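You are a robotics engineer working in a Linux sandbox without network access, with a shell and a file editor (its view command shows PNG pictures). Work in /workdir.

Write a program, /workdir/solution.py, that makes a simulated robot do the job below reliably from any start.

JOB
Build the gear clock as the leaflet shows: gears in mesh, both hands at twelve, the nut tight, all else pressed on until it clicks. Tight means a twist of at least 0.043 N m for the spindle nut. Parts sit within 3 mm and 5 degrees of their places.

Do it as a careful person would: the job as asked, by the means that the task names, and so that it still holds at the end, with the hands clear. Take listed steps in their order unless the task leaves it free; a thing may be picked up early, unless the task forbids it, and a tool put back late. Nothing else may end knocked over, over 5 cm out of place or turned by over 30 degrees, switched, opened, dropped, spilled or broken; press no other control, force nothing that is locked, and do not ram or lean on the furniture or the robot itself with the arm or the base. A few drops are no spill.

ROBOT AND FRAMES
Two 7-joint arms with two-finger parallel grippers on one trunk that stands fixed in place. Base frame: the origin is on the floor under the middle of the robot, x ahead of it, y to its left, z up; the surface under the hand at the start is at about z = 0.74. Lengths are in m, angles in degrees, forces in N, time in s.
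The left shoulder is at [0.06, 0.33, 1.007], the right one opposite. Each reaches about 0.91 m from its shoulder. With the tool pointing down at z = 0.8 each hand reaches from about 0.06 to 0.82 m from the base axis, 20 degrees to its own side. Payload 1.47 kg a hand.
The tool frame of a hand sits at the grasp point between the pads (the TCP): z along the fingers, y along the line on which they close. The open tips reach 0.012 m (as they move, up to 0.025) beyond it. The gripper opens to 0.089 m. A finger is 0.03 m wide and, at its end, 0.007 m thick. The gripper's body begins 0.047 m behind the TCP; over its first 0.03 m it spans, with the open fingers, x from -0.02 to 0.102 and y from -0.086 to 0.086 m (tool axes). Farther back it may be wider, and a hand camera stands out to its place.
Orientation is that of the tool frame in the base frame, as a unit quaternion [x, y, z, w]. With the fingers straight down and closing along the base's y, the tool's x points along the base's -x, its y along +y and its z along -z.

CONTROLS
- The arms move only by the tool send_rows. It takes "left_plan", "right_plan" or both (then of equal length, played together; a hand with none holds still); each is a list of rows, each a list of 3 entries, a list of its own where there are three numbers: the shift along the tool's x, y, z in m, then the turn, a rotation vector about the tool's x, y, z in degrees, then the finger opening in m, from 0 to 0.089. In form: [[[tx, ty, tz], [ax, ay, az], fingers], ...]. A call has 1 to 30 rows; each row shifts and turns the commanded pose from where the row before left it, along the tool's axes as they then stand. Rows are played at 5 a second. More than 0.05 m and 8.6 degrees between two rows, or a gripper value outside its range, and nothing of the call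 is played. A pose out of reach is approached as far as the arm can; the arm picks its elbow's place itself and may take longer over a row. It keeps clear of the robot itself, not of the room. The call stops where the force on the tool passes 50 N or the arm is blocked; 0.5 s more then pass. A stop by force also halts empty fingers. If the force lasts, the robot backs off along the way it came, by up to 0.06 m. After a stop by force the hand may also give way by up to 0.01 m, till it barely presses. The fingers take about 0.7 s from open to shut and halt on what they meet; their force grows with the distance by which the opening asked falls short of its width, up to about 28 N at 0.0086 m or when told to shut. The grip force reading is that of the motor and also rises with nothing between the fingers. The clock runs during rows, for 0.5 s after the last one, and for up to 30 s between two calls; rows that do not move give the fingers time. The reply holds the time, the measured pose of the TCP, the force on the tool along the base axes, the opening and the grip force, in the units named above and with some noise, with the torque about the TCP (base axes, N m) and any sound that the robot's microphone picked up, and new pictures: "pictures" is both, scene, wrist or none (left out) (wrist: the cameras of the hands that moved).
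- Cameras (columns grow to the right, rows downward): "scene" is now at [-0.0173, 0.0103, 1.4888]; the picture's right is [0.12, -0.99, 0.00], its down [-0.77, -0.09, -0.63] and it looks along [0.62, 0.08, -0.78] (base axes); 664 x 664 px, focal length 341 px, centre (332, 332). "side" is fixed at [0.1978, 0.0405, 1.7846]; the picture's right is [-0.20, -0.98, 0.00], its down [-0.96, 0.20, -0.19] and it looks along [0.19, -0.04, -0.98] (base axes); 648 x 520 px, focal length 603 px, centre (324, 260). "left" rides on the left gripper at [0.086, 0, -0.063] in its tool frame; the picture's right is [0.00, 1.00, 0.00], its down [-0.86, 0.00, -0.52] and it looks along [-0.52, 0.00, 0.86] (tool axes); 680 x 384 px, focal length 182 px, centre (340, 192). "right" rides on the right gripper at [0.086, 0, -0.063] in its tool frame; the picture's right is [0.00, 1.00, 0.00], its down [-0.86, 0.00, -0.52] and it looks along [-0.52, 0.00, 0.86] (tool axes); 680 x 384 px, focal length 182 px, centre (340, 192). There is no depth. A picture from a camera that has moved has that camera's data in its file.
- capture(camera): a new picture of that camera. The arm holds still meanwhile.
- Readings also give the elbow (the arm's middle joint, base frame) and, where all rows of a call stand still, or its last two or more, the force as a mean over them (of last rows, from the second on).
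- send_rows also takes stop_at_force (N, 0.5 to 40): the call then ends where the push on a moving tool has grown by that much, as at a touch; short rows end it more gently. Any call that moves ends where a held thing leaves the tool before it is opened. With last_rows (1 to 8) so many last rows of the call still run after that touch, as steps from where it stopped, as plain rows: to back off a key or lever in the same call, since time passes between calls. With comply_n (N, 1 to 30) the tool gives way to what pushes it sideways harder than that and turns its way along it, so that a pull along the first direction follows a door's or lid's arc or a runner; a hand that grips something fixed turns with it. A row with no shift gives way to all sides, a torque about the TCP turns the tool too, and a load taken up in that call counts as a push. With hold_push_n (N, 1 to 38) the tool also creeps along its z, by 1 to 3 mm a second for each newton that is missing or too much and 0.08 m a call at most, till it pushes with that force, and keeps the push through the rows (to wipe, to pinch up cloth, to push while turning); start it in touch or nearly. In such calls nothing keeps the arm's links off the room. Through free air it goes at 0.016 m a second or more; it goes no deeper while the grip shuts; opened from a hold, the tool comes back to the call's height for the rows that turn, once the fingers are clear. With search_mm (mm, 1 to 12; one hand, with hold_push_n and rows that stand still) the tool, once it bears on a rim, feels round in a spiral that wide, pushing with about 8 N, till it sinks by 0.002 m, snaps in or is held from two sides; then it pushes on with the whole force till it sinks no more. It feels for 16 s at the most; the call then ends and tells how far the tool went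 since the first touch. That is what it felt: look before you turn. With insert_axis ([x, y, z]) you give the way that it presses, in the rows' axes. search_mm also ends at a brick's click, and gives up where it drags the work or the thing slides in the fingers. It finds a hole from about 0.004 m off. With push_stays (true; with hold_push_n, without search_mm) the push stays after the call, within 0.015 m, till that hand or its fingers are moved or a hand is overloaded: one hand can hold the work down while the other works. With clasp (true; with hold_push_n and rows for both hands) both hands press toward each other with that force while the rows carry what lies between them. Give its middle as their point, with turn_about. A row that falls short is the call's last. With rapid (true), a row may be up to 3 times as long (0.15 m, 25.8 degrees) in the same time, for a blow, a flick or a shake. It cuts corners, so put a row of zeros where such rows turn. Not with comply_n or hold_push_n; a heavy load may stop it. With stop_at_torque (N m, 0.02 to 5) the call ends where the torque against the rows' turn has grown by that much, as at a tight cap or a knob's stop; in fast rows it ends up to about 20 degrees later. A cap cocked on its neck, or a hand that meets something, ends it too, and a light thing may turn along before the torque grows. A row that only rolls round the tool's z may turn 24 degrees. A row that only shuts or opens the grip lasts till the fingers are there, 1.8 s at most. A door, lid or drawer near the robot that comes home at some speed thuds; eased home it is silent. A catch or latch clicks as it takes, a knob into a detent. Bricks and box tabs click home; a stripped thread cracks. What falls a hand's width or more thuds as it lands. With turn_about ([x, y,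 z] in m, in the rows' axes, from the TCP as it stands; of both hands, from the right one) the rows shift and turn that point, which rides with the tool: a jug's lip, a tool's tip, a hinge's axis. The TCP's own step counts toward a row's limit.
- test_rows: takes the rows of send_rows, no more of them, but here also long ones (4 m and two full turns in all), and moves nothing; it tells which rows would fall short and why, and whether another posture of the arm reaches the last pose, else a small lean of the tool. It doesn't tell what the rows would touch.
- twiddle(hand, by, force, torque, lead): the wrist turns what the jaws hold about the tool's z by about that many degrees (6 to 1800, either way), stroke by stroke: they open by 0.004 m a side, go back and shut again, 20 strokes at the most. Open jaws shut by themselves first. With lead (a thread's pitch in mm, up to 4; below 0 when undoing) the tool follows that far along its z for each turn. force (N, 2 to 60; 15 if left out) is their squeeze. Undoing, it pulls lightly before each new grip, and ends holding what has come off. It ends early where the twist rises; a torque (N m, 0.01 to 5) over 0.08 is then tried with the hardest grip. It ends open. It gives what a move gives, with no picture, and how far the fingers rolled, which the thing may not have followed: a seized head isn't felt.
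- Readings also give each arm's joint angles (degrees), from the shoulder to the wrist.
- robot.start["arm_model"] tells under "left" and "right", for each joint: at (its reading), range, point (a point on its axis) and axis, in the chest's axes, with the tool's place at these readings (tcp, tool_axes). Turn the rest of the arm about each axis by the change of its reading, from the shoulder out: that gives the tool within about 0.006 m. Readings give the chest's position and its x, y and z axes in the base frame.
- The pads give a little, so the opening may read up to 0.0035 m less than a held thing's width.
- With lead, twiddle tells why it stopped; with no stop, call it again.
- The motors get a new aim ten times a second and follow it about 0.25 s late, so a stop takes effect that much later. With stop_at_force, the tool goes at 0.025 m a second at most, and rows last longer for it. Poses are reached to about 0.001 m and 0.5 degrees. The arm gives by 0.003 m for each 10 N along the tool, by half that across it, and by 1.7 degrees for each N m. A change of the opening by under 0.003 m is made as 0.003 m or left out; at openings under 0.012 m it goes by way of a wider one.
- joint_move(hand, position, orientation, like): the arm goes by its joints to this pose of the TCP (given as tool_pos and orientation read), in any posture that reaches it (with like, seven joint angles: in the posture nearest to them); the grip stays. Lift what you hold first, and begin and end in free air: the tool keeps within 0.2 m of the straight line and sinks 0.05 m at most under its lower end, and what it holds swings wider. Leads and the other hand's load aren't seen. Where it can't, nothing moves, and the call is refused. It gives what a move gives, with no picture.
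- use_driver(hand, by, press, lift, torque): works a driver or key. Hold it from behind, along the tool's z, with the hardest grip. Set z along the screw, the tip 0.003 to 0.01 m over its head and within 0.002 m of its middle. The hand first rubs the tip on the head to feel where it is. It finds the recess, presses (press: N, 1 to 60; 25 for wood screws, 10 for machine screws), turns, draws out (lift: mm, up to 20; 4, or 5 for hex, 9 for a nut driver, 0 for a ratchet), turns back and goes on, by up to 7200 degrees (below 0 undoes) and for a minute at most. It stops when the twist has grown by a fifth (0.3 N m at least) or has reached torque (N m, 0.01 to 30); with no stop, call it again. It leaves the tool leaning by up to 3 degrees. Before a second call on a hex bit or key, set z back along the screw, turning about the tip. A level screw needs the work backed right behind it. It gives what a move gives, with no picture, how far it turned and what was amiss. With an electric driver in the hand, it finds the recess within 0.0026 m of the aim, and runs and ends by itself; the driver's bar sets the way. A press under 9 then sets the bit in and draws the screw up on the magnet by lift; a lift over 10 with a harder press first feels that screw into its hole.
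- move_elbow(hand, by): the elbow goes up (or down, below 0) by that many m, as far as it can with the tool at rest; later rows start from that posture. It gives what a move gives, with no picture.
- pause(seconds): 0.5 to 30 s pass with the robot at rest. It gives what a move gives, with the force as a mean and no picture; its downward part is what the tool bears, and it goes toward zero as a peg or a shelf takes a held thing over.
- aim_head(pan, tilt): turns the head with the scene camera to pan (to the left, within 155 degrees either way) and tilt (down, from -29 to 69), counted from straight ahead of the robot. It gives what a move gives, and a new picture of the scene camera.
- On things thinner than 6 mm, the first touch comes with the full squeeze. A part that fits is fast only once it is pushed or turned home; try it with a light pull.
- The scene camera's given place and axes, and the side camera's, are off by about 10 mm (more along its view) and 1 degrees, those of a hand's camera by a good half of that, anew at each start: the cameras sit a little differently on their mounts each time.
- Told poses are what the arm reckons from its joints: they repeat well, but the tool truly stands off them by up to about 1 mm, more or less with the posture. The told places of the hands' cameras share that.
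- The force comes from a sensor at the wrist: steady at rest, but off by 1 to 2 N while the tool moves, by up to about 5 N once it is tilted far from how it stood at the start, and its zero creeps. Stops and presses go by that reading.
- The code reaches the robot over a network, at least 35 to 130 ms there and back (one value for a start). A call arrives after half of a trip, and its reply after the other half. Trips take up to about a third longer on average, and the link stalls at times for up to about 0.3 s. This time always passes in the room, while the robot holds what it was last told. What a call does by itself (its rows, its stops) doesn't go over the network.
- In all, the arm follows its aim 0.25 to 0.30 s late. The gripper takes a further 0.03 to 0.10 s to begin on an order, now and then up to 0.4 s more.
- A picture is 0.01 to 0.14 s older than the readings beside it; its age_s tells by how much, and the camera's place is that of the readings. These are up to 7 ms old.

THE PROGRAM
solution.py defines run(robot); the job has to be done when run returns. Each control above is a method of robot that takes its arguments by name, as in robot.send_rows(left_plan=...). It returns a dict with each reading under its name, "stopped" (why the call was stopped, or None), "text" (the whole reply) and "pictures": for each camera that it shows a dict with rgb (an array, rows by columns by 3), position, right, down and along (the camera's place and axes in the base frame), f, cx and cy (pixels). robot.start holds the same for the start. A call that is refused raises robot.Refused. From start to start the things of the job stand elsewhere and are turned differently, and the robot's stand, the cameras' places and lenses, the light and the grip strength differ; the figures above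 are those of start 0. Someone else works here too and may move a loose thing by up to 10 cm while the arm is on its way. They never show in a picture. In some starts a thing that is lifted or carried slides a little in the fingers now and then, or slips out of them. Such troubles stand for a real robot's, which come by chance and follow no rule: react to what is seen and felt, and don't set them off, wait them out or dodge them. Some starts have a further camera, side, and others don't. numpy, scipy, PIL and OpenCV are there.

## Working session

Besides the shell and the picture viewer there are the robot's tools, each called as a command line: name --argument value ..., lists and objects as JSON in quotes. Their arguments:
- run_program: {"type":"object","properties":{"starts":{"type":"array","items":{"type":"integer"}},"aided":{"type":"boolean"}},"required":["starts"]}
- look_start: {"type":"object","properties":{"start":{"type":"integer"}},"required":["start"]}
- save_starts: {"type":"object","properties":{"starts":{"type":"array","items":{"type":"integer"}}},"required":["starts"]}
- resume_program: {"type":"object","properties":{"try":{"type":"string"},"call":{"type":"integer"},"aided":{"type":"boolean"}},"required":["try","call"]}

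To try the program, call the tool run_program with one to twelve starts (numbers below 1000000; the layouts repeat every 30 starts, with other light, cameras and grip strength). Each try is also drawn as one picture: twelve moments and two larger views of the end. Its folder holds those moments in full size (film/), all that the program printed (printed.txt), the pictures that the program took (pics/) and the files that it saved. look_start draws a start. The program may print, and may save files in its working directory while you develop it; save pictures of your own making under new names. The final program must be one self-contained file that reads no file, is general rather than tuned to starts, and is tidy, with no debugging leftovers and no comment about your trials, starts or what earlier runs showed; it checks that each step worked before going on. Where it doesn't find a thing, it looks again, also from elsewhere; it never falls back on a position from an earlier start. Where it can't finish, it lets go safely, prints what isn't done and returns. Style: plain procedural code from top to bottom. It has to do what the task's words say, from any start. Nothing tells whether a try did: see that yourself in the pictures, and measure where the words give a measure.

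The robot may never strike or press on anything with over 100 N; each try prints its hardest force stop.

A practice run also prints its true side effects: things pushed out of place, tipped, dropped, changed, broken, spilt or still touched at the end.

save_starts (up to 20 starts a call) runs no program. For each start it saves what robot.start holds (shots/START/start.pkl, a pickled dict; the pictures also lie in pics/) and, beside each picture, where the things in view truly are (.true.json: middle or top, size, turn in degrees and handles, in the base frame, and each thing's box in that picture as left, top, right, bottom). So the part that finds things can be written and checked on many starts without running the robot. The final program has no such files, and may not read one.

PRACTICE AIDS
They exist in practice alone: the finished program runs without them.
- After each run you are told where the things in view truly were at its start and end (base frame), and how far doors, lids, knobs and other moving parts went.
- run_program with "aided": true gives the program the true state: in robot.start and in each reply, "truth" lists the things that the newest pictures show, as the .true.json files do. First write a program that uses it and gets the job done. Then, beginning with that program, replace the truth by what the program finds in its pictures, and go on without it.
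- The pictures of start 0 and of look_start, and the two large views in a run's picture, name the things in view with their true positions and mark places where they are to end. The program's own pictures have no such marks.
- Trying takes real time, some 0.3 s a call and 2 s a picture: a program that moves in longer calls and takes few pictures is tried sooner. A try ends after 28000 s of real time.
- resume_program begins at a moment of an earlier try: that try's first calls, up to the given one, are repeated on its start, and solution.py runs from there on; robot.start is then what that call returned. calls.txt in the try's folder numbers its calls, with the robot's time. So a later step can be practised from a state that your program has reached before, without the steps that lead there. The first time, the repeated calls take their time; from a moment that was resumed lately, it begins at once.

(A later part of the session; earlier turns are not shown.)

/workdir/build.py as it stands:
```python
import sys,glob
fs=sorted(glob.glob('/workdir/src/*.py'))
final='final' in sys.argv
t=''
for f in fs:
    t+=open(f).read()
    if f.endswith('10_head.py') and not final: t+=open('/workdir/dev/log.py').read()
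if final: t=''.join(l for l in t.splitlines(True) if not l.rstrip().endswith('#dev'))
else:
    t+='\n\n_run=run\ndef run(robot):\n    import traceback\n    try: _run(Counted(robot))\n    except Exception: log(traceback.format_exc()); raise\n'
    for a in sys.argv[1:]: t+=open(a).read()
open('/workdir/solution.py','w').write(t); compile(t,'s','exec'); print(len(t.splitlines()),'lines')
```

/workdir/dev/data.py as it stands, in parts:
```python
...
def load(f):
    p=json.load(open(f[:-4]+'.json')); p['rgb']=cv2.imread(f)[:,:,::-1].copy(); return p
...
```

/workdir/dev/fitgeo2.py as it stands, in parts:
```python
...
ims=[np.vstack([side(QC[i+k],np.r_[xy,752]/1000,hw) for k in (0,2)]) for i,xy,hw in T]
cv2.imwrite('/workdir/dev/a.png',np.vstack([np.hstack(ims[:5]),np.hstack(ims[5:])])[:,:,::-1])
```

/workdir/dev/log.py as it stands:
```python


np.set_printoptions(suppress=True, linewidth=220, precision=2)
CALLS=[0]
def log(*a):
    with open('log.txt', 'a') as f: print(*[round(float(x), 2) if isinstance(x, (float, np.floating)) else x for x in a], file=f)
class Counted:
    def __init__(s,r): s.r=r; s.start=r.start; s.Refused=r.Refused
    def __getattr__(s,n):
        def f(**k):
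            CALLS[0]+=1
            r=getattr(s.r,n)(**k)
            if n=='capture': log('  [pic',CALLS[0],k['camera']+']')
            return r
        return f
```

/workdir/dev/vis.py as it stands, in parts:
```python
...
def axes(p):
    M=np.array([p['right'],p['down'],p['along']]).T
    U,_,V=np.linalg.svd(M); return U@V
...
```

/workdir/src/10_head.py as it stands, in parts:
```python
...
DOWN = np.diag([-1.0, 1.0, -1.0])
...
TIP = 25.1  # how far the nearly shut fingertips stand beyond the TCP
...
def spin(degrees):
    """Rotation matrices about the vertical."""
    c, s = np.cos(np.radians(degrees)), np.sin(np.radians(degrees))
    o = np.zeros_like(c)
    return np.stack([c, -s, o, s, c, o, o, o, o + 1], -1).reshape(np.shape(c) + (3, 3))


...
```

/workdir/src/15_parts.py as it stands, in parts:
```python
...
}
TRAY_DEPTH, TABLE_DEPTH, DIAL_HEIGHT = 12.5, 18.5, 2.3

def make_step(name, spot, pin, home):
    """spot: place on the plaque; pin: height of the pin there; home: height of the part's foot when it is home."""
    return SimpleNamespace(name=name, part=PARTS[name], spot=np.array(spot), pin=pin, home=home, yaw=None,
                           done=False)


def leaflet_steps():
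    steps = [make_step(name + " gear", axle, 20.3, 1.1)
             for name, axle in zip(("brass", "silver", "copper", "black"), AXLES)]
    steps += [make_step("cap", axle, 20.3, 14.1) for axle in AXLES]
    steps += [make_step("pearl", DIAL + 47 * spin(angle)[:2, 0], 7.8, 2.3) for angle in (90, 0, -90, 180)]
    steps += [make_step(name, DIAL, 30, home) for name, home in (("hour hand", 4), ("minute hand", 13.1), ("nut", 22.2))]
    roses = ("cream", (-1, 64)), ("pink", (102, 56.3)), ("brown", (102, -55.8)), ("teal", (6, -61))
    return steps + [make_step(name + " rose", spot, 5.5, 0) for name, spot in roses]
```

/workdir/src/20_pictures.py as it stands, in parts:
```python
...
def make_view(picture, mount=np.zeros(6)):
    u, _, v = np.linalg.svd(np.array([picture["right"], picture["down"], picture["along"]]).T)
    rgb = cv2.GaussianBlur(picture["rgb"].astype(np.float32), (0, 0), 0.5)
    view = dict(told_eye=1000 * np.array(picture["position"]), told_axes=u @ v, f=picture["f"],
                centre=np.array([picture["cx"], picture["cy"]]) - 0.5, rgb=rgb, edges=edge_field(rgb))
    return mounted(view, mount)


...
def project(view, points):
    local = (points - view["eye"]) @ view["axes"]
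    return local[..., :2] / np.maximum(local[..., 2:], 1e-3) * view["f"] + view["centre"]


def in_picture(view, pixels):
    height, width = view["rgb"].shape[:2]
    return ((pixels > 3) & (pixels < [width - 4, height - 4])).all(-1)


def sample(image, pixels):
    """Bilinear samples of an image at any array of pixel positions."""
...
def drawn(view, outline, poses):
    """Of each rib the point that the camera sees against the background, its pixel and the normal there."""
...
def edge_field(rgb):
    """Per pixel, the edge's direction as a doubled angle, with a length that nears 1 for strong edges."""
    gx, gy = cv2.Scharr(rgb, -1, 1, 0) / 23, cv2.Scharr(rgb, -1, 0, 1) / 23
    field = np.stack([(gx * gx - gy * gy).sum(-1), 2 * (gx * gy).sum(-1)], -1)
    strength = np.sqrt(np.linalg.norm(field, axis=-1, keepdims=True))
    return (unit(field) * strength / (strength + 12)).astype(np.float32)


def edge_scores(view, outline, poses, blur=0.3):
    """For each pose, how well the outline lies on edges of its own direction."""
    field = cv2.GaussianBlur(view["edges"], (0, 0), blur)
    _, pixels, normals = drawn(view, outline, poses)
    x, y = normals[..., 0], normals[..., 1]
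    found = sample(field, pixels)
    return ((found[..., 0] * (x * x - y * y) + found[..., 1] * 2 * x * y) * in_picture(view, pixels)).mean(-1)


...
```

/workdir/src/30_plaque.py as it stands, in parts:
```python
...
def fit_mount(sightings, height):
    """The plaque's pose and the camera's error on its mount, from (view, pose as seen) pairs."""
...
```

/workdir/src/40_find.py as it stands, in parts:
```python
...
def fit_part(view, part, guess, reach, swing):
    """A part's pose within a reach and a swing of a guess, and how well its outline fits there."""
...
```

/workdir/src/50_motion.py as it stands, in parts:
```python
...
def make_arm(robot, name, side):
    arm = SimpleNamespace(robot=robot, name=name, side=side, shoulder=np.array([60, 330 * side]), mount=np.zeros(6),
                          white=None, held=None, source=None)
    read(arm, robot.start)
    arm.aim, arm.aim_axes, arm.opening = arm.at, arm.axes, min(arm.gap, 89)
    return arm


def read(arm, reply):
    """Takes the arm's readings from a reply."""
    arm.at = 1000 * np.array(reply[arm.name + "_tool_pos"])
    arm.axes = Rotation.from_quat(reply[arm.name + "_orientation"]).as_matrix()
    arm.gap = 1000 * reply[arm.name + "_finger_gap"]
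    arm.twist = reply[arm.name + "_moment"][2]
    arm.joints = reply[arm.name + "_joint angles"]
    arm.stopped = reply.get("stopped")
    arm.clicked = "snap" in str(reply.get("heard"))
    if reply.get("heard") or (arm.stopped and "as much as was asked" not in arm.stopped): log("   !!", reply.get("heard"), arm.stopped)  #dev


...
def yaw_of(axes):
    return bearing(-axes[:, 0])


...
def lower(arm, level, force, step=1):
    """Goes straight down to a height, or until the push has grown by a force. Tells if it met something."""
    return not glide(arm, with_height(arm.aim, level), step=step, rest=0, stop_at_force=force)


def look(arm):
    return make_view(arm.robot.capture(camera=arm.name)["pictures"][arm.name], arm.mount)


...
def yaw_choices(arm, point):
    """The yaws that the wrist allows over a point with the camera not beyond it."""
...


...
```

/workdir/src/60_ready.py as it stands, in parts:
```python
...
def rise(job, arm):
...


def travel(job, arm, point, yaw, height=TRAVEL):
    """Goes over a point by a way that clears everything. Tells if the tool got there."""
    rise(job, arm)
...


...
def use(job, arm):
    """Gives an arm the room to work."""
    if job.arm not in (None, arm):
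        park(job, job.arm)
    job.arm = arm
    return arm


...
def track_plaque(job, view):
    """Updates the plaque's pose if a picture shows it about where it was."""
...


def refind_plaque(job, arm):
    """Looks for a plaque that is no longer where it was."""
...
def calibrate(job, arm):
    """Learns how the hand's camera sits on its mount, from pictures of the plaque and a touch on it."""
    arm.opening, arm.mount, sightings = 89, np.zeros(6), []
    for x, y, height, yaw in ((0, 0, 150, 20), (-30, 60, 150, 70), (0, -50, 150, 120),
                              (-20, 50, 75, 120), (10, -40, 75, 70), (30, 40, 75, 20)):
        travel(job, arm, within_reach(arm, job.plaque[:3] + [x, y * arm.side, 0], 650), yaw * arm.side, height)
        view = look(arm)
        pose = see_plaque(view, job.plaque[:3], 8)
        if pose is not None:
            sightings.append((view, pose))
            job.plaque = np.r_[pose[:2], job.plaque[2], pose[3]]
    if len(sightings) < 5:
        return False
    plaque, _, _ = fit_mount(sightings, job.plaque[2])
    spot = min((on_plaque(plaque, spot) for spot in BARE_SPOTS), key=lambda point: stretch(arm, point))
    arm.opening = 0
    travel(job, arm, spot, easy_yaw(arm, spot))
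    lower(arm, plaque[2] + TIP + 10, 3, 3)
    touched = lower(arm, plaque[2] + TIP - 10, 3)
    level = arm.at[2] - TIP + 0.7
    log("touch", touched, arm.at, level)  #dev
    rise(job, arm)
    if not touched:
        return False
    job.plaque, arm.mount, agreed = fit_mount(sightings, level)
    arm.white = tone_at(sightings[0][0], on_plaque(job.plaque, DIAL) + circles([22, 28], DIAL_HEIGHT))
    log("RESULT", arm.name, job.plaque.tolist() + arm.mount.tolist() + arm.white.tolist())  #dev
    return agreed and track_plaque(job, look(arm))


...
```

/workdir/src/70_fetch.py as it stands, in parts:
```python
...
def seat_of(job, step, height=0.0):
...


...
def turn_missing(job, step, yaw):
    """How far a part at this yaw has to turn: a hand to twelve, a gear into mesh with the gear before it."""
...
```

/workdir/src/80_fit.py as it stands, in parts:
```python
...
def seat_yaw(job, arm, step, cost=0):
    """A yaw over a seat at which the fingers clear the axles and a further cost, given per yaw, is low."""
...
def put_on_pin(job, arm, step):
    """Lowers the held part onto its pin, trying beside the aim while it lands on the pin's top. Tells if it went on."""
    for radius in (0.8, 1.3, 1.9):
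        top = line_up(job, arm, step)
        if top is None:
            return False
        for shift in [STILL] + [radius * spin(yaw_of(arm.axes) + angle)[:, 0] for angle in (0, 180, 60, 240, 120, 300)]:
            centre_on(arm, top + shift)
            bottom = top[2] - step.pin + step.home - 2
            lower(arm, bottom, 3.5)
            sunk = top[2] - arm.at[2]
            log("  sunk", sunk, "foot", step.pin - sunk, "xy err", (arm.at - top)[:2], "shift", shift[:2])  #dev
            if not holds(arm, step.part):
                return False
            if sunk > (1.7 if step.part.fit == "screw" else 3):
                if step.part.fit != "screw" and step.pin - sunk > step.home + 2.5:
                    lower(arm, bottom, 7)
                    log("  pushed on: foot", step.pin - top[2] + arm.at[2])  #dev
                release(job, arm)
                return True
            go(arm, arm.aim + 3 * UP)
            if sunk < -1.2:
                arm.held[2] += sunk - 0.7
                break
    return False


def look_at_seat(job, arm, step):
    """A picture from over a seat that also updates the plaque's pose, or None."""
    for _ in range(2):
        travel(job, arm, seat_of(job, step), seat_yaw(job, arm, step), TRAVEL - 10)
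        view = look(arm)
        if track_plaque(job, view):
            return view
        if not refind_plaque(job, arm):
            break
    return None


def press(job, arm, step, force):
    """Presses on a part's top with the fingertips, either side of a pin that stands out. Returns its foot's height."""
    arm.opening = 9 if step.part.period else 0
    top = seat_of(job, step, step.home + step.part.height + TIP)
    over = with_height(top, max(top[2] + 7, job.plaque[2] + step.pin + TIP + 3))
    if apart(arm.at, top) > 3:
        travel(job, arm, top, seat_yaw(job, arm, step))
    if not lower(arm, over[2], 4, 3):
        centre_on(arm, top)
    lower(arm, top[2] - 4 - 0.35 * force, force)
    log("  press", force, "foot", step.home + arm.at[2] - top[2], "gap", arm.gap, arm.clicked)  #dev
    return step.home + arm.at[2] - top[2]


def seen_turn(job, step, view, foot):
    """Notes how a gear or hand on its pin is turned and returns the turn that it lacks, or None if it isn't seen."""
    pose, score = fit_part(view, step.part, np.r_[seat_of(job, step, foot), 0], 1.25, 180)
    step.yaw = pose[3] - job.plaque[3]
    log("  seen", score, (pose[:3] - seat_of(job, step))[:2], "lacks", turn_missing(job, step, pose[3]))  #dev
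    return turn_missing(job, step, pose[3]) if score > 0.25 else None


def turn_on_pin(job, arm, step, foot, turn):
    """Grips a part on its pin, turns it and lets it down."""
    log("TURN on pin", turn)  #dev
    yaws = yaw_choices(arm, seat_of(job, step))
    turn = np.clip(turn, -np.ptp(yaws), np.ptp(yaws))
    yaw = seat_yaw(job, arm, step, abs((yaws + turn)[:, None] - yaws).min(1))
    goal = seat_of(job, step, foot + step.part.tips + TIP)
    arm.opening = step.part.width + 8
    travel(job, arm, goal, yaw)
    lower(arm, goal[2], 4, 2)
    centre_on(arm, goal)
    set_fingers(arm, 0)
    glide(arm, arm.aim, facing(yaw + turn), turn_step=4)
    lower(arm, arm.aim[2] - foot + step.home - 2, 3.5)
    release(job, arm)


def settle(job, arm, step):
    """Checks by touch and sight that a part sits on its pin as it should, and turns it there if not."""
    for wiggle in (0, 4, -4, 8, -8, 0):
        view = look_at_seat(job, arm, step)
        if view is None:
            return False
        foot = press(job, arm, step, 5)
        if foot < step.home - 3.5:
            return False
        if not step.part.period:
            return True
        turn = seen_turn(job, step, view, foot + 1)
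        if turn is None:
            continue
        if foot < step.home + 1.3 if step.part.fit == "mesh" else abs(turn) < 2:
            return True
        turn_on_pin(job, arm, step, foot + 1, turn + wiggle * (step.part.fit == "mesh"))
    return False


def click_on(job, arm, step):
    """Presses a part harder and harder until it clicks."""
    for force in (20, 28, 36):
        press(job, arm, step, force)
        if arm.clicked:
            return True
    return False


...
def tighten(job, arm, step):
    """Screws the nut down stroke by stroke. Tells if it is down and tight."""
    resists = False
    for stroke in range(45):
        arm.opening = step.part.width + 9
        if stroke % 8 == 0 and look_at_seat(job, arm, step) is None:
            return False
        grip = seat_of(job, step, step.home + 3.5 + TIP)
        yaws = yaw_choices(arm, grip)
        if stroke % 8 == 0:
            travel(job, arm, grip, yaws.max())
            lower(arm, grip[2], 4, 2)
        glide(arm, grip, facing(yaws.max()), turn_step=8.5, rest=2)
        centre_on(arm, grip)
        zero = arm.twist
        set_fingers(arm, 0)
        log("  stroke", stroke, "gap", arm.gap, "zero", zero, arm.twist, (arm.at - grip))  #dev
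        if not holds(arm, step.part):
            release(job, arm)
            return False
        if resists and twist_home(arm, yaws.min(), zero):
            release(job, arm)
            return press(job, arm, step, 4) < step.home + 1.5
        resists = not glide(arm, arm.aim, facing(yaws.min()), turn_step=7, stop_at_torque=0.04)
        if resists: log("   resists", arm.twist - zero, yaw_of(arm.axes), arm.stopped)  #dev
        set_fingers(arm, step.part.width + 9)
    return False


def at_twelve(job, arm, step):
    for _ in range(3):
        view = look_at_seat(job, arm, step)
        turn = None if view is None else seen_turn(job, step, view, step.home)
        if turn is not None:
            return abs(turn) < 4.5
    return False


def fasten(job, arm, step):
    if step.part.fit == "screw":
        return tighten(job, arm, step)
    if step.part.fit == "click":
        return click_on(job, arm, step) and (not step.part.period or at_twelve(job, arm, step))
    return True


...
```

```bash
cd /workdir; wc -l src/*; grep -v "^spot\|\[pic" runs/012_start0/log.txt | cut -c1-170
```

```text
  116 src/10_head.py
   62 src/15_parts.py
  122 src/20_pictures.py
   62 src/30_plaque.py
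  104 src/40_find.py
  133 src/50_motion.py
  121 src/60_ready.py
  164 src/70_fetch.py
  263 src/80_fit.py
 1147 total
elbow left [483.7 256.1 986.7] [29.0, -8.6, -18.1, 122.5, -3.0, 65.8, -102.8]
before [329.1 455.4 978.9] [11.8, -41.4, -30.0, 145.5, -20.3, 72.9, -120.4]
unwound [329.6 456.2 979.3] [-21.4, -35.2, -3.0, 146.2, -2.0, 69.0, -138.2]
elbow right [ 452.1 -101.1 1043.8] [28.9, -5.0, 1.3, 109.9, 0.2, 75.0, -115.5]
before [ 328.7 -303.5  979.4] [19.4, -42.7, -11.2, 150.1, -8.0, 72.0, -132.1]
unwound [ 329.8 -303.9  978.8] [8.6, -41.5, -2.5, 150.1, -1.9, 71.3, -138.3]
  plaque [418.77  84.96 758.38 174.61] 110 84 215 165.08
  plaque [417.62  86.51 758.57 174.71] 113 84 190 169.08
  plaque [418.91  86.85 758.08 174.77] 116 86 225 189.17
  plaque [365.34  43.24 759.46 173.22] 120 50 197 159.82
  plaque [349.42  29.44 759.31 173.5 ] 106 49 186 144.55
  plaque [349.31  28.46 759.11 173.18] 104 82 126 110.7
mount [401.24  69.43 759.   137.63  72.99   4.77   7.46  -2.55 -21.27  29.33] [405.16  68.21 759.   175.9   12.76  -4.49 -30.52  -0.44   2.71  -1.01] [38  2 73 39 15 63]
touch True [345.7   8.7 784.9] 760.5
mount [401.25  69.46 760.5  137.62  72.99   5.5    6.15  -2.55 -21.27  29.34] [405.91  68.04 760.5  175.18  15.42  -3.94 -30.33  -0.54   2.32  -0.34] [32  1 71 38 12 63]
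RESULT right [405.9091038052371, 68.04207662455693, 760.4999326539851, 175.18084196411473, 15.41570584592031, -3.9405386849002695, -30.32592387919788, -0.5380948979241438
  plaque [349.44  29.02 758.87 173.31] 110 85 215 165.61
  plaque [347.97  30.26 758.9  173.41] 111 81 191 163.71
  plaque [349.44  30.28 757.82 173.52] 115 88 224 189.64
  plaque [348.71  30.48 759.24 173.36] 97 82 133 146.76
  plaque [349.13  29.33 758.83 173.39] 99 56 160 121.97
  plaque [348.9   28.49 758.86 173.22] 107 81 125 109.93
mount [349.83  29.71 760.5  172.81   1.75   0.71  -1.39  -0.11  -0.25   0.5 ] [349.99  29.59 760.5  172.68   1.16  -0.07  -1.17  -0.34  -0.12   0.68] [375 403 400 325 362
touch True [286.7 -27.1 781.5] 757.1
mount [349.83  29.71 757.1  172.81   1.74  -1.05   1.52  -0.11  -0.26   0.5 ] [349.98  29.6  757.1  172.68   1.15  -1.84   1.74  -0.34  -0.12   0.68] [376 404 404 325 362
RESULT right [349.98108777628573, 29.596691649055064, 757.0999721267021, 172.6795426732574, 1.1501187186858999, -1.839858319648592, 1.7388083564758168, -0.336986555714517
  plaque [350.53  29.61 757.63 172.7 ] 58 87 170 126.81
  plaque [349.54  36.6  754.66 172.86] 110 90 215 169.54
  plaque [345.77  33.83 754.35 172.74] 103 88 209 177.98
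  plaque [344.98  29.35 753.29 172.76] 117 74 228 180.25
  plaque [345.12  29.43 754.88 172.87] 72 75 157 120.56
  plaque [345.81  33.98 754.67 172.77] 104 87 192 160.15
  plaque [349.92  36.01 754.77 172.87] 107 81 149 116.8
mount [350.31  30.89 757.63 172.73  -4.87   0.12  -3.4   -0.12  -0.13   0.02] [350.24  30.76 757.63 172.69  -4.44  -0.5   -3.28  -0.23  -0.23   0.03] [401 405 361 321 386
touch True [304.   95.1 782.3] 757.9
mount [350.3   30.89 757.9  172.73  -4.87   0.26  -3.64  -0.12  -0.13   0.02] [350.24  30.76 757.9  172.69  -4.44  -0.36  -3.51  -0.23  -0.23   0.03] [402 404 361 321 386
RESULT left [350.237565611495, 30.757815153421184, 757.9000155054191, 172.68551159200277, -4.437551664334696, -0.3605684864196121, -3.513431014943707, -0.2284192298700537
  plaque [349.9   31.15 758.18 172.69] 81 86 162 141.68
===== brass gear call 61
  survey (0, 270) left
   spotted [369.31 278.38 745.68  -0.61] 0.64
   spotted [369.2  278.12 745.68  -0.47] 0.47
  felt 3.92 yaw 41.48
  grip 14.7 [  0.15   0.16 -31.32 -41.84] [369.2  278.12 745.68  -0.47]
  plaque [350.02  31.01 758.12 172.74] 34 66 172 89.03
  held [-1.5   1.33 -0.  ] -1.48 score 0.47 off [-1.01  1.79] -0.0
  sunk 19.04 foot 1.26 xy err [-0.21 -0.01] shift [0. 0.]
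  plaque [349.96  31.08 758.11 172.79] 42 64 168 97.8
  press 5 foot 1.39 gap 8.4 False
  seen 0.43 [0.12 0.04] lacks 0.0
===== silver gear call 90
  survey (0, 270) left
   spotted [367.15 358.42 745.61 -13.17] 0.44
   spotted [367.13 358.3  745.61 -12.99] 0.46
  felt 3.99 yaw 45.26
  grip 14.7 [  0.02   0.4  -30.99 -58.27] [367.13 358.3  745.61 -12.99]
  plaque [349.84  30.82 758.28 172.75] 38 48 165 93.95
  held [-1.48  1.07  0.  ] -8.82 score 0.32 off [-1.82  1.  ] 8.67
  sunk 19.17 foot 1.13 xy err [0.06 0.55] shift [0. 0.]
  plaque [350.45  30.85 758.15 172.75] 23 37 154 85.61
  press 5 foot 1.25 gap 8.4 False
  seen 0.46 [-0.42  0.3 ] lacks 0.29
===== copper gear call 117
  survey (0, 270) left
   spotted [448.83 360.29 745.65   8.01] 0.44
   spotted [448.42 359.69 745.65   7.98] 0.53
  felt 3.95 yaw 45.37
  grip 16.1 [ -0.57  -0.73 -31.15 -37.45] [448.42 359.69 745.65   7.98]
  plaque [349.89  31.41 758.41 172.48] 74 10 165 89.43
  held [-0.55  1.43  0.  ] -10.14 score 0.46 off [0.49 0.43] 9.55
  sunk 19.06 foot 1.24 xy err [0.17 0.42] shift [0. 0.]
  plaque [350.12  31.37 758.31 172.51] 82 21 166 94.64
  press 5 foot 1.09 gap 8.4 False
  seen 0.45 [-0.14  0.09] lacks -0.35
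===== black gear call 145
  survey (0, 270) left
   spotted [450.49 278.41 745.81  15.71] 0.47
   spotted [450.4  277.74 745.81  15.95] 0.47
  felt 3.69 yaw 57.38
  grip 15.7 [  0.15   0.22 -30.89 -41.43] [450.4  277.74 745.81  15.95]
  plaque [349.86  31.36 758.32 172.44] 85 13 179 100.43
  held [-0.84  1.05 -0.  ] -0.49 score 0.3 off [-0.34  1.23] 0.61
  sunk 16.21 foot 4.09 xy err [ 0.05 -0.37] shift [0. 0.]
  pushed on: foot 3.69
  plaque [349.81  31.51 758.17 172.46] 96 3 173 105.74
  press 5 foot 3.83 gap 8.4 False
  seen 0.39 [-0.89 -0.2 ] lacks -11.31
TURN on pin -11.31
  plaque [349.88  32.09 758.16 172.32] 95 2 175 106.0
  press 5 foot 1.14 gap 8.4 False
  seen 0.43 [-0.55  0.08] lacks -0.58
===== cap call 193
  survey (0, 270) left
   spotted [351.09 428.1  745.66   0.  ] 0.78
   spotted [397.26 428.02 745.66   0.  ] 0.77
   spotted [489.35 428.17 745.66   0.  ] 0.76
   spotted [443.22 428.2  745.66   0.  ] 0.76
   spotted [442.76 428.12 745.66   0.  ] 0.76
   spotted [350.69 428.12 745.66   0.  ] 0.69
   spotted [396.62 428.17 745.66   0.  ] 0.74
  felt 0.04 yaw 59.65
  grip 12.9 [  0.03   0.38 -27.24 -59.75] [350.69 428.12 745.66   0.  ]
  plaque [349.72  31.81 758.1  172.39] 38 2 173 59.58
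  held [-1.67  1.31 -0.  ] 0.0 score 0.5 off [-0.9   1.39] -0.0
  sunk 4.24 foot 16.06 xy err [-0.1   0.09] shift [0. 0.]
  plaque [350.03  31.82 758.42 172.39] 39 0 168 64.34
  press 5 foot 15.34 gap 0.0 False
   !! snap None
  press 20 foot 15.24 gap 0.0 False
  press 28 foot 15.04 gap 0.0 False
  press 36 foot 15.14 gap 0.0 False
```

```bash
cd /workdir && grep "\[pic" runs/012_start0/log.txt | tr -d '\n'; ls runs/012_start0/pics | grep png | tr '\n' ' '; cat > dev/crop.py <<'EOF'
import sys,cv2,numpy as np,glob
# crop.py run x0,y0,x1,y1 scale cols n1 n2 ...
run=sys.argv[1]; x0,y0,x1,y1=map(int,sys.argv[2].split(',')); sc=float(sys.argv[3]); cols=int(sys.argv[4]); ims=[]
for n in sys.argv[5:]:
    r=run
    if ':' in n: r,n=n.split(':')
    f=sorted(glob.glob(f'/workdir/runs/{r}/pics/{int(n):03d}_*.png'))[0]
    im=cv2.resize(cv2.imread(f)[y0:y1,x0:x1],None,fx=sc,fy=sc,interpolation=cv2.INTER_CUBIC); cv2.putText(im,n,(4,16),0,.6,(0,0,255),2); ims.append(im)
while len(ims)%cols: ims.append(ims[0]*0)
cv2.imwrite('/workdir/dev/a.png',np.vstack([np.hstack(ims[i:i+cols]) for i in range(0,len(ims),cols)]))
EOF
```

```text
  [pic 10 right]  [pic 12 right]  [pic 14 right]  [pic 16 right]  [pic 18 right]  [pic 20 right]  [pic 28 right]  [pic 30 right]  [pic 32 right]  [pic 34 right]  [pic 36 right]  [pic 38 right]  [pic 43 right]  [pic 46 left]  [pic 48 left]  [pic 50 left]  [pic 52 left]  [pic 54 left]  [pic 56 left]  [pic 61 left]  [pic 63 left]  [pic 65 left]  [pic 75 left]  [pic 84 left]  [pic 93 left]  [pic 95 left]  [pic 105 left]  [pic 114 left]  [pic 120 left]  [pic 122 left]  [pic 132 left]  [pic 142 left]  [pic 148 left]  [pic 150 left]  [pic 160 left]  [pic 171 left]  [pic 187 left]  [pic 196 left]  [pic 198 left]  [pic 208 left]  [pic 218 left]000_left.png 000_right.png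 000_scene.png 000_side.png 012_right.png 015_right.png 017_right.png 019_right.png 022_right.png 024_right.png 032_scene.png 034_right.png 037_right.png 039_right.png 041_right.png 044_right.png 046_right.png 053_right.png 057_left.png 059_left.png 061_left.png 064_left.png 066_left.png 068_left.png 075_left.png 077_left.png 079_left.png 092_left.png 103_left.png 114_left.png 116_left.png 128_left.png 138_left.png 145_left.png 147_left.png 159_left.png 170_left.png 177_left.png 179_left.png 190_left.png 202_left.png 220_left.png 229_left.png 231_left.png 243_left.png 253_left.png 
```

```bash
cd /workdir && cat > dev/pics.py <<'EOF'
import glob,re
def picfile(run,n):
    """file of the picture that the log names [pic n ...]"""
    tags=re.findall(r'\[pic (\d+) (\w+)\]',open(f'/workdir/runs/{run}/log.txt').read())
    cam=[c for k,c in tags if int(k)==int(n)][0]; same=[int(k) for k,c in tags if c==cam]
    fs=sorted((f for f in glob.glob(f'/workdir/runs/{run}/pics/*_{cam}.png') if '/000_' not in f),key=lambda f:int(f.split('/')[-1].split('_')[0]))
    return fs[same.index(int(n))]
EOF
sed -i "s|f=sorted(glob.glob.*|f=picfile(r,n)|; s|^import sys,cv2,numpy as np,glob|import sys,cv2,numpy as np,glob\nfrom pics import picfile|" dev/crop.py; python3 dev/crop.py 012_start0 200,90,480,290 2.3 2 105 160 171 208
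```

```text
(no output)
```

View /workdir/dev/a.png

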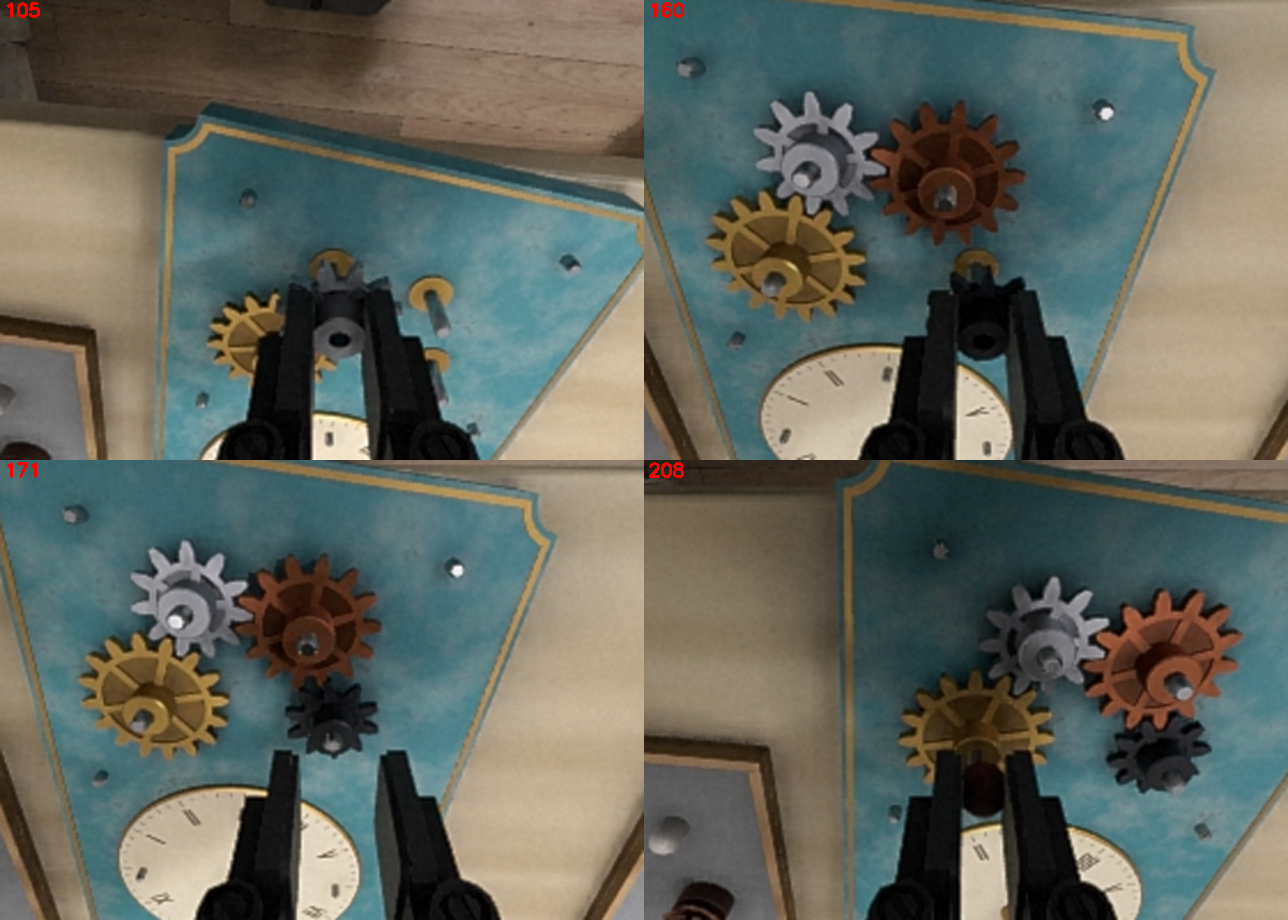

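```bash
cd /workdir && python3 - <<'EOF'
def sub(f,*pairs):
    s=open(f).read()
    for a,b in pairs:
        assert a in s,(f,a)
        s=s.replace(a,b)
    open(f,'w').write(s)
def between(f,a,b,new):
    s=open(f).read(); i=s.index(a); j=s.index(b,i) if b else len(s)
    open(f,'w').write(s[:i]+new+s[j:])
open('dev/ed.py','w').write('''def sub(f,*pairs):
    s=open(f).read()
    for a,b in pairs:
        assert a in s,(f,a)
        s=s.replace(a,b)
    open(f,'w').write(s)
def between(f,a,b,new):
    s=open(f).read(); i=s.index(a); j=s.index(b,i) if b else len(s)
    open(f,'w').write(s[:i]+new+s[j:])
''')
sub('src/20_pictures.py',
 ("rgb=rgb, edges=edge_field(rgb))\n","rgb=rgb, edges=edge_field(rgb),\n                shown=np.pad(np.ones(np.subtract(rgb.shape[:2], 8), np.float32), 4))\n"),
 ('''    height, width = view["rgb"].shape[:2]
    return ((pixels > 3) & (pixels < [width - 4, height - 4])).all(-1)
''','''    return sample(view["shown"], pixels) > 0.5


def hide_fingers(view, tool, axes, gap):
    """Marks what the fingers cover as not shown."""
    tip = np.interp(gap, [30, 40, 60, 89], [TIP, 24, 20.9, 11.7]) + 1
    for side in (-1, 1):
        for thickness, end in ((9, tip), (16, tip - 14)):
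            corners = np.array([[x, side * (gap / 2 + y), z]
                                for x in (-16, 16) for y in (-0.3, thickness) for z in (end, -45)])
            hull = cv2.convexHull(np.round(8 * project(view, tool + corners @ axes.T)).astype(np.int32))
            cv2.fillConvexPoly(view["shown"], hull, 0, shift=3)
    return view
'''),
 ('''    return ((found[..., 0] * (x * x - y * y) + found[..., 1] * 2 * x * y) * in_picture(view, pixels)).mean(-1)
''','''    shown = in_picture(view, pixels)
    agreement = (found[..., 0] * (x * x - y * y) + found[..., 1] * 2 * x * y) * shown
    return agreement.sum(-1) / np.maximum(shown.sum(-1), 0.6 * len(outline))
'''))
sub('src/50_motion.py',
 ('''    return make_view(arm.robot.capture(camera=arm.name)["pictures"][arm.name], arm.mount)
''','''    view = make_view(arm.robot.capture(camera=arm.name)["pictures"][arm.name], arm.mount)
    log("  at", arm.at.tolist() + [yaw_of(arm.axes), arm.gap])  #dev
    return hide_fingers(view, arm.at, arm.axes, arm.gap)
'''),
 ('arm.clicked = "snap"','arm.clicked |= "snap"'),("held=None, source=None","held=None, source=None, clicked=False"))
sub('src/60_ready.py',
 ("    plaque, _, _ = fit_mount(sightings, job.plaque[2])\n","    plaque, _, agreed = fit_mount(sightings, job.plaque[2])\n    if not agreed:\n        return False\n"),
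 ("level = arm.at[2] - TIP + 0.7","level = arm.at[2] - TIP"))
sub('src/15_parts.py',("12.5, 18.5, 2.3","11.8, 17.8, 2.3"),('axle, 20.3, 14.1)','axle, 20.3, 15.5)'),('axle, 20.3, 1.1)','axle, 20.3, 1.5)'))
sub('src/80_fit.py',
 ('''    for radius in (0.8, 1.3, 1.9):
''','''    arm.clicked = False
    for radius in (0.8, 1.3, 1.9):
'''),
 ('''    if not lower(arm, over[2], 4, 3):
        centre_on''','''    if arm.at[2] > over[2] and not lower(arm, over[2], 3, 3):
        centre_on'''),
 ('''    for force in (20, 28, 36):
        press(job, arm, step, force)
        if arm.clicked:
            return True
    return False
''','''    for force in (12, 20, 28, 36):
        if not arm.clicked:
            press(job, arm, step, force)
    rise(job, arm)
    return arm.clicked
'''))
between('src/80_fit.py','def look_at_seat','def press','''def look_at_seat(job, arm, step, turn=0):
    """A picture from over a seat that also updates the plaque's pose, or None."""
    arm.opening = 60
    for _ in range(2):
        seat = seat_of(job, step)
        yaws = yaw_choices(arm, seat)
        travel(job, arm, seat, np.clip(seat_yaw(job, arm, step) + turn * arm.side, yaws.min(), yaws.max()))
        view = look(arm)
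        if track_plaque(job, view):
            return view
        if not refind_plaque(job, arm):
            break
    return None


''')
between('src/80_fit.py','def seen_turn','def turn_on_pin','''def see_on_pin(job, arm, step):
    """The height of a gear's or hand's foot on its pin and the turn that it lacks, or None if it isn't there."""
    part = step.part
    for turn in (0, 35, 70):
        view = look_at_seat(job, arm, step, turn)
        if view is None:
            break
        poses = np.array([np.r_[seat_of(job, step, height), yaw] for height in np.arange(-1, 12, 1.5) + step.home
                          for yaw in np.arange(0, part.period, 3)])
        pose = poses[edge_scores(view, part.outline, poses, 0.7).argmax()]
        pose, score = fit_part(view, part, pose, 0, 0)
        log("  seen", score, pose[:3] - seat_of(job, step), "lacks", turn_missing(job, step, pose[3]))  #dev
        if score > 0.3:
            step.yaw = pose[3] - job.plaque[3]
            return pose[2] - job.plaque[2], turn_missing(job, step, pose[3])
    return None


''')
between('src/80_fit.py','def settle','def click_on','''def settle(job, arm, step):
    """Checks by touch and sight that a part sits on its pin as it should, and turns it there if not."""
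    if not step.part.period:
        return look_at_seat(job, arm, step) is not None and press(job, arm, step, 3) > step.home - 3.5
    for wiggle in (0, 4, -4, 8, -8, 0):
        seen = see_on_pin(job, arm, step)
        if seen is None:
            return False
        foot, turn = seen
        if step.part.fit == "mesh":
            foot, turn = press(job, arm, step, 3), turn + wiggle
            if abs(foot - step.home) < 1.4:
                return True
        elif abs(turn) < 2:
            return True
        turn_on_pin(job, arm, step, max(foot, step.home), turn)
    return False


''')
between('src/80_fit.py','def at_twelve','def fasten','''def at_twelve(job, arm, step):
    seen = see_on_pin(job, arm, step)
    return seen is not None and abs(seen[1]) < 4.5


''')
sub('src/80_fit.py',('''        arm.opening = step.part.width + 9
        if stroke % 8 == 0 and look_at_seat(job, arm, step) is None:
            return False
''','''        if stroke % 8 == 0 and look_at_seat(job, arm, step) is None:
            return False
        arm.opening = step.part.width + 9
'''))
EOF
python3 build.py; cat > dev/chk.py <<'EOF'
import sys,re; sys.path.insert(0,'/workdir/dev')
for f in ('10_head','15_parts','20_pictures','30_plaque','40_find'): exec(open(f'/workdir/src/{f}.py').read())
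from data import *
from pics import picfile
np.set_printoptions(suppress=True, linewidth=220, precision=2)
def log(*a): print(*a)
def result(run,h):
    l=[l for l in open(f'/workdir/runs/{run}/log.txt') if l.startswith('RESULT '+h)][-1]
    return np.array(eval(l[l.index('['):]))
def getview(run,n):
    f=picfile(run,n); h=f[:-4].split('_')[-1]; r=result(run,h)
    v=make_view(load(f),r[4:10]); t=open(f'/workdir/runs/{run}/log.txt').read()
    m=re.search(r'\[pic %d \w+\]\n  at (\[.*\])'%int(n),t)
    if m:
        a=eval(m.group(1).replace('np.float64','')); hide_fingers(v,np.array(a[:3]),spin(a[3])@DOWN,a[4]); v['at']=np.array(a)
    v['white']=r[10:]; v['plaque']=r[:4]
    return v
def overlay(v,items,box=(200,90,480,290),sc=2.3,mask=True):
    x0,y0,x1,y1=box
    im=np.clip(v['rgb'],0,255)[:,:,::-1].copy()
    if mask: im[v['shown']<.5]+=[0,40,0]
    im=cv2.resize(np.clip(im[y0:y1,x0:x1],0,255).astype('u1'),None,fx=sc,fy=sc,interpolation=cv2.INTER_CUBIC)
    for o,p in items:
        for q in drawn(v,o,np.array(p,float))[1]: cv2.circle(im,tuple(((q-[x0,y0]+.5)*sc).astype(int).tolist()),1,(0,0,255),-1)
    return im
def sheet(ims,cols):
    while len(ims)%cols: ims.append(ims[0]*0)
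    cv2.imwrite('/workdir/dev/a.png',np.vstack([np.hstack(ims[i:i+cols]) for i in range(0,len(ims),cols)]))
EOF
```

```text
1196 lines
```

run_program --starts '[31]'

```text
start 31: the program crashed; ended at 399 s after 272 calls; force stops 0; side effects: clock cap0 is still touched; picture: runs/013_start31/film.png
truly, at the start (base frame, m): clock plaque middle [0.477, -0.018, 0.764], turned 17.0 degrees; brass gear middle [0.418, 0.227, 0.752], turned 22.0 degrees; silver gear middle [0.416, 0.307, 0.752], turned -13.0 degrees; copper gear middle [0.498, 0.309, 0.752], turned 8.0 degrees; black gear middle [0.5, 0.227, 0.752], turned -20.0 degrees; red axle cap middle [0.4, 0.377, 0.752], turned -90.0 degrees; red axle cap middle [0.446, 0.377, 0.752], turned -90.0 degrees; red axle cap middle [0.492, 0.377, 0.752], turned -90.0 degrees; red axle cap middle [0.538, 0.377, 0.752], turned -90.0 degrees; hour pearl middle [0.402, -0.195, 0.753], turned -90.0 degrees; hour pearl middle [0.402, -0.247, 0.753], turned -90.0 degrees; hour pearl middle [0.402, -0.299, 0.753], turned -90.0 degrees; hour pearl middle [0.402, -0.351, 0.753], turned -90.0 degrees; cream rose stud middle [0.456, -0.249, 0.756], turned -90.0 degrees; pink rose stud middle [0.456, -0.365, 0.756], turned -90.0 degrees; brown rose stud middle [0.456, -0.191, 0.756], turned -90.0 degrees
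truly, at the end (base frame, m): clock plaque middle [0.477, -0.019, 0.764], turned 16.0 degrees; brass gear middle [0.506, 0.029, 0.766], turned -17.0 degrees; silver gear middle [0.548, 0.026, 0.766], turned -86.0 degrees; copper gear middle [0.555, -0.011, 0.766], turned -34.0 degrees; black gear middle [0.526, -0.032, 0.766], turned -27.0 degrees; red axle cap middle [0.401, 0.376, 0.811], turned -90.0 degrees; red axle cap middle [0.446, 0.377, 0.752], turned -90.0 degrees; red axle cap middle [0.507, 0.029, 0.779], turned -128.0 degrees; red axle cap middle [0.538, 0.377, 0.752], turned -90.0 degrees; hour pearl middle [0.402, -0.195, 0.753], turned -90.0 degrees; hour pearl middle [0.402, -0.247, 0.753], turned -90.0 degrees; hour pearl middle [0.402, -0.299, 0.753], turned -90.0 degrees; hour pearl middle [0.402, -0.351, 0.753], turned -90.0 degrees; cream rose stud middle [0.456, -0.249, 0.756], turned -90.0 degrees; pink rose stud middle [0.456, -0.365, 0.756], turned -90.0 degrees; brown rose stud middle [0.456, -0.191, 0.756], turned -90.0 degrees
Traceback (most recent call last):
  File "solution.py", line 1195, in run
    try: _run(Counted(robot))
         ~~~~^^^^^^^^^^^^^^^^
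  File "solution.py", line 1179, in run
    step.done = do_step(job, step)
                ~~~~~~~^^^^^^^^^^^
  File "solution.py", line 1160, in do_step
    if spot is None and put_on_pin(job, arm, step):
                        ~~~~~~~~~~^^^^^^^^^^^^^^^^
  File "solution.py", line 974, in put_on_pin
    top = line_up(job, arm, step)
  File "solution.py", line 950, in line_up
    if far and not carry_over_pin(job, arm, step):
                   ~~~~~~~~~~~~~~^^^^^^^^^^^^^^^^
  File "solution.py", line 935, in carry_over_pin
    yaw = seat_yaw(job, arm, step, abs(turn_missing(job, step, yaws + arm.held[3])) + 6 * cramped)
                                       ~~~~~~~~~~~~^^^^^^^^^^^^^^^^^^^^^^^^^^^^^^^
  File "solution.py", line 777, in turn_missing
    index = job.steps.index(step)
ValueError: The truth value of an array with more than one element is ambiguous. Use a.any() or a.all()
```

```bash
cd /workdir && python3 - <<'EOF'
import sys; sys.path.insert(0,'dev')
from ed import *
sub('src/70_fetch.py',('''    index = job.steps.index(step)
    if step.part.fit != "mesh" or index == 0:
        return 0 * yaw
    mate = job.steps[index - 1]
''','''    mate = step.mate
    if mate is None:
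        return 0 * yaw
'''))
sub('src/15_parts.py',('''yaw=None,
                           done=False)''','''
                           mate=None, yaw=None, done=False)'''),("home=home, \n","home=home,\n"),
('''    steps += [make_step("cap"''','''    for before, step in zip(steps, steps[1:]):
        step.mate = before
    steps += [make_step("cap"'''))
sub('src/60_ready.py',("if job.arm not in (None, arm):","if job.arm is not None and job.arm is not arm:"))
EOF
python3 build.py; sed -n '/=====/,$p' runs/013_start31/log.txt | grep -v "^spot\|\[pic\|^  at\|plaque\|spotted\|^ *File\|^    " | cut -c1-170; grep touch runs/013_start31/log.txt
```

```text
1197 lines
===== brass gear call 43
  survey (0, 270) left
  felt 4.39 yaw 40.74
  grip 14.9 [  0.39   0.21 -30.79 -40.95] [418.15 225.51 745.11  -0.35]
  held [ 0.88 -1.36  0.  ] -1.78 score 0.56 off [ 1.19 -1.97] -0.0
  sunk 0.23 foot 20.07 xy err [-0.21 -0.27] shift [0. 0.]
  sunk -1.17 foot 21.47 xy err [ 1.09 -0.27] shift [0.8  0.09]
  sunk 18.53 foot 1.77 xy err [-0.61 -0.37] shift [-0.8  -0.09]
  seen 0.4 [-0.44 -0.36  2.  ] lacks 0.0
  press 3 foot 6.26 gap 8.9 False
TURN on pin 0.0
  seen 0.44 [-0.32 -0.58  2.  ] lacks 0.0
  press 3 foot 2.23 gap 9.2 False
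===== silver gear call 90
  survey (0, 270) left
   rejected [498.77 226.17 745.47  13.53] 0.19
   rejected [499.71 226.07 745.47  -2.29] 0.18
  felt 3.93 yaw 62.08
  grip 15.2 [  0.1    0.39 -31.13 -75.03] [416.1  305.57 745.47 -13.02]
  held [ 1.2  -1.39 -0.  ] 0.54 score 0.42 off [ 0.98 -1.03] -0.49
  sunk -0.9 foot 21.2 xy err [-0.33 -0.24] shift [0. 0.]
  sunk -0.9 foot 21.2 xy err [ 0.27 -0.54] shift [ 0.79 -0.12]
  sunk 18.0 foot 2.3 xy err [-0.73  0.06] shift [-0.79  0.12]
  seen 0.3 [-0.29  0.02  2.  ] lacks -4.41
  seen 0.41 [-0.26  0.36  2.  ] lacks -4.27
  press 3 foot 6.81 gap 8.3 False
TURN on pin -4.27
  seen 0.29 [-0.19 -0.61  2.  ] lacks -0.39
  seen 0.43 [-0.03 -0.3   2.  ] lacks -0.61
  press 3 foot 6.43 gap 7.9 False
TURN on pin 3.39
  seen 0.33 [-0.19 -0.4   2.  ] lacks -3.91
  press 3 foot 6.07 gap 7.9 False
TURN on pin -7.91
  seen 0.33 [-0.16 -0.48  2.  ] lacks 2.25
  press 3 foot 2.13 gap 8.9 False
===== copper gear call 172
  survey (0, 270) left
  felt 4.23 yaw 44.04
  grip 15.5 [ -0.15  -0.24 -31.43 -35.7 ] [497.86 307.33 745.37   8.2 ]
  held [ 0.64 -1.53 -0.  ] 0.07 score 0.48 off [ 1.23 -0.92] -0.09
  sunk -1.42 foot 21.72 xy err [ 1.23 -0.92] shift [0. 0.]
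  held [2.59 0.08 0.  ] 0.13 score 0.49 off [ 3.32 -0.61] -0.2
  sunk 20.49 foot -0.19 xy err [ 1.22 -0.21] shift [0. 0.]
  seen 0.4 [-0.42 -0.05  2.  ] lacks -0.4
  press 3 foot 1.93 gap 8.3 False
===== black gear call 203
  survey (0, 270) left
  felt 3.93 yaw 23.64
  grip 15.8 [ -0.2    0.16 -30.93  -7.67] [499.85 225.56 745.67  15.98]
  held [-0.03 -1.89 -0.  ] 0.38 score 0.41 off [ 0.31 -0.97] -0.77
  sunk 5.7 foot 14.6 xy err [-0.61 -0.28] shift [0. 0.]
  pushed on: foot 2.1
  seen 0.3 [0.23 0.01 0.5 ] lacks -0.42
  seen 0.31 [0.35 0.23 0.5 ] lacks 0.21
  press 3 foot 2.16 gap 9.2 False
===== cap call 229
  survey (0, 270) left
  felt 0.16 yaw 44.0
  grip 12.9 [ -0.2    0.78 -27.36 -44.05] [491.92 375.42 745.44   0.  ]
  held [ 0.67 -1.59 -0.  ] 0.0 score 0.6 off [ 0.31 -1.33] -0.0
  sunk 3.61 foot 16.69 xy err [-0.39 -0.13] shift [0. 0.]
  press 3 foot 16.53 gap 0.0 False
   !! snap stopped in row 10 (left hand): the force on the tool changed by as much as was asked; the commanded pose now lies on the row's line, as far along as the tool g
  press 12 foot 15.33 gap 0.0 True
===== cap call 262
  survey (0, 270) left
  felt 0.36 yaw 62.58
  grip 12.9 [ -0.33   0.97 -27.16 -62.52] [400.09 375.25 745.34   0.  ]
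Traceback (most recent call last):
ValueError: The truth value of an array with more than one element is ambiguous. Use a.any() or a.all()

touch True [ 397.6 -108.9  781.9] 756.8
touch True [359.7  15.9 782.3] 757.2
```

run_program --starts '[32]'

```text
start 32: the program ran to its end; ended at 617 s after 398 calls; force stops 0; side effects: none; picture: runs/014_start32/film.png
truly, at the start (base frame, m): clock plaque middle [0.483, 0.008, 0.764], turned -100.0 degrees; brass gear middle [0.418, 0.227, 0.752], turned 22.0 degrees; silver gear middle [0.416, 0.307, 0.752], turned -13.0 degrees; copper gear middle [0.498, 0.309, 0.752], turned 8.0 degrees; black gear middle [0.5, 0.227, 0.752], turned -20.0 degrees; red axle cap middle [0.4, 0.377, 0.752], turned -90.0 degrees; red axle cap middle [0.446, 0.377, 0.752], turned -90.0 degrees; red axle cap middle [0.492, 0.377, 0.752], turned -90.0 degrees; red axle cap middle [0.538, 0.377, 0.752], turned -90.0 degrees; hour pearl middle [0.402, -0.195, 0.753], turned -90.0 degrees; hour pearl middle [0.402, -0.247, 0.753], turned -90.0 degrees; hour pearl middle [0.402, -0.299, 0.753], turned -90.0 degrees; hour pearl middle [0.402, -0.351, 0.753], turned -90.0 degrees; cream rose stud middle [0.456, -0.249, 0.756], turned -90.0 degrees; pink rose stud middle [0.456, -0.365, 0.756], turned -90.0 degrees; brown rose stud middle [0.456, -0.191, 0.756], turned -90.0 degrees
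truly, at the end (base frame, m): clock plaque middle [0.483, 0.008, 0.764], turned -100.0 degrees; brass gear middle [0.513, -0.04, 0.766], turned 1.0 degrees; silver gear middle [0.492, -0.076, 0.766], turned -100.0 degrees; copper gear middle [0.455, -0.066, 0.766], turned -25.0 degrees; black gear middle [0.449, -0.03, 0.766], turned -31.0 degrees; red axle cap middle [0.449, -0.03, 0.78], turned -175.0 degrees; red axle cap middle [0.455, -0.066, 0.779], turned -155.0 degrees; red axle cap middle [0.512, -0.04, 0.78], turned -120.0 degrees; red axle cap middle [0.492, -0.075, 0.779], turned -133.0 degrees; hour pearl middle [0.402, -0.195, 0.753], turned -90.0 degrees; hour pearl middle [0.543, 0.056, 0.769], turned -70.0 degrees; hour pearl middle [0.402, -0.299, 0.753], turned -90.0 degrees; hour pearl middle [0.402, -0.351, 0.753], turned -90.0 degrees; cream rose stud middle [0.456, -0.249, 0.756], turned -90.0 degrees; pink rose stud middle [0.456, -0.365, 0.756], turned -90.0 degrees; brown rose stud middle [0.456, -0.191, 0.756], turned -90.0 degrees
Not done: pearl, pearl, pearl, pearl, hour hand, minute hand, nut, cream rose, pink rose, brown rose, teal rose
```

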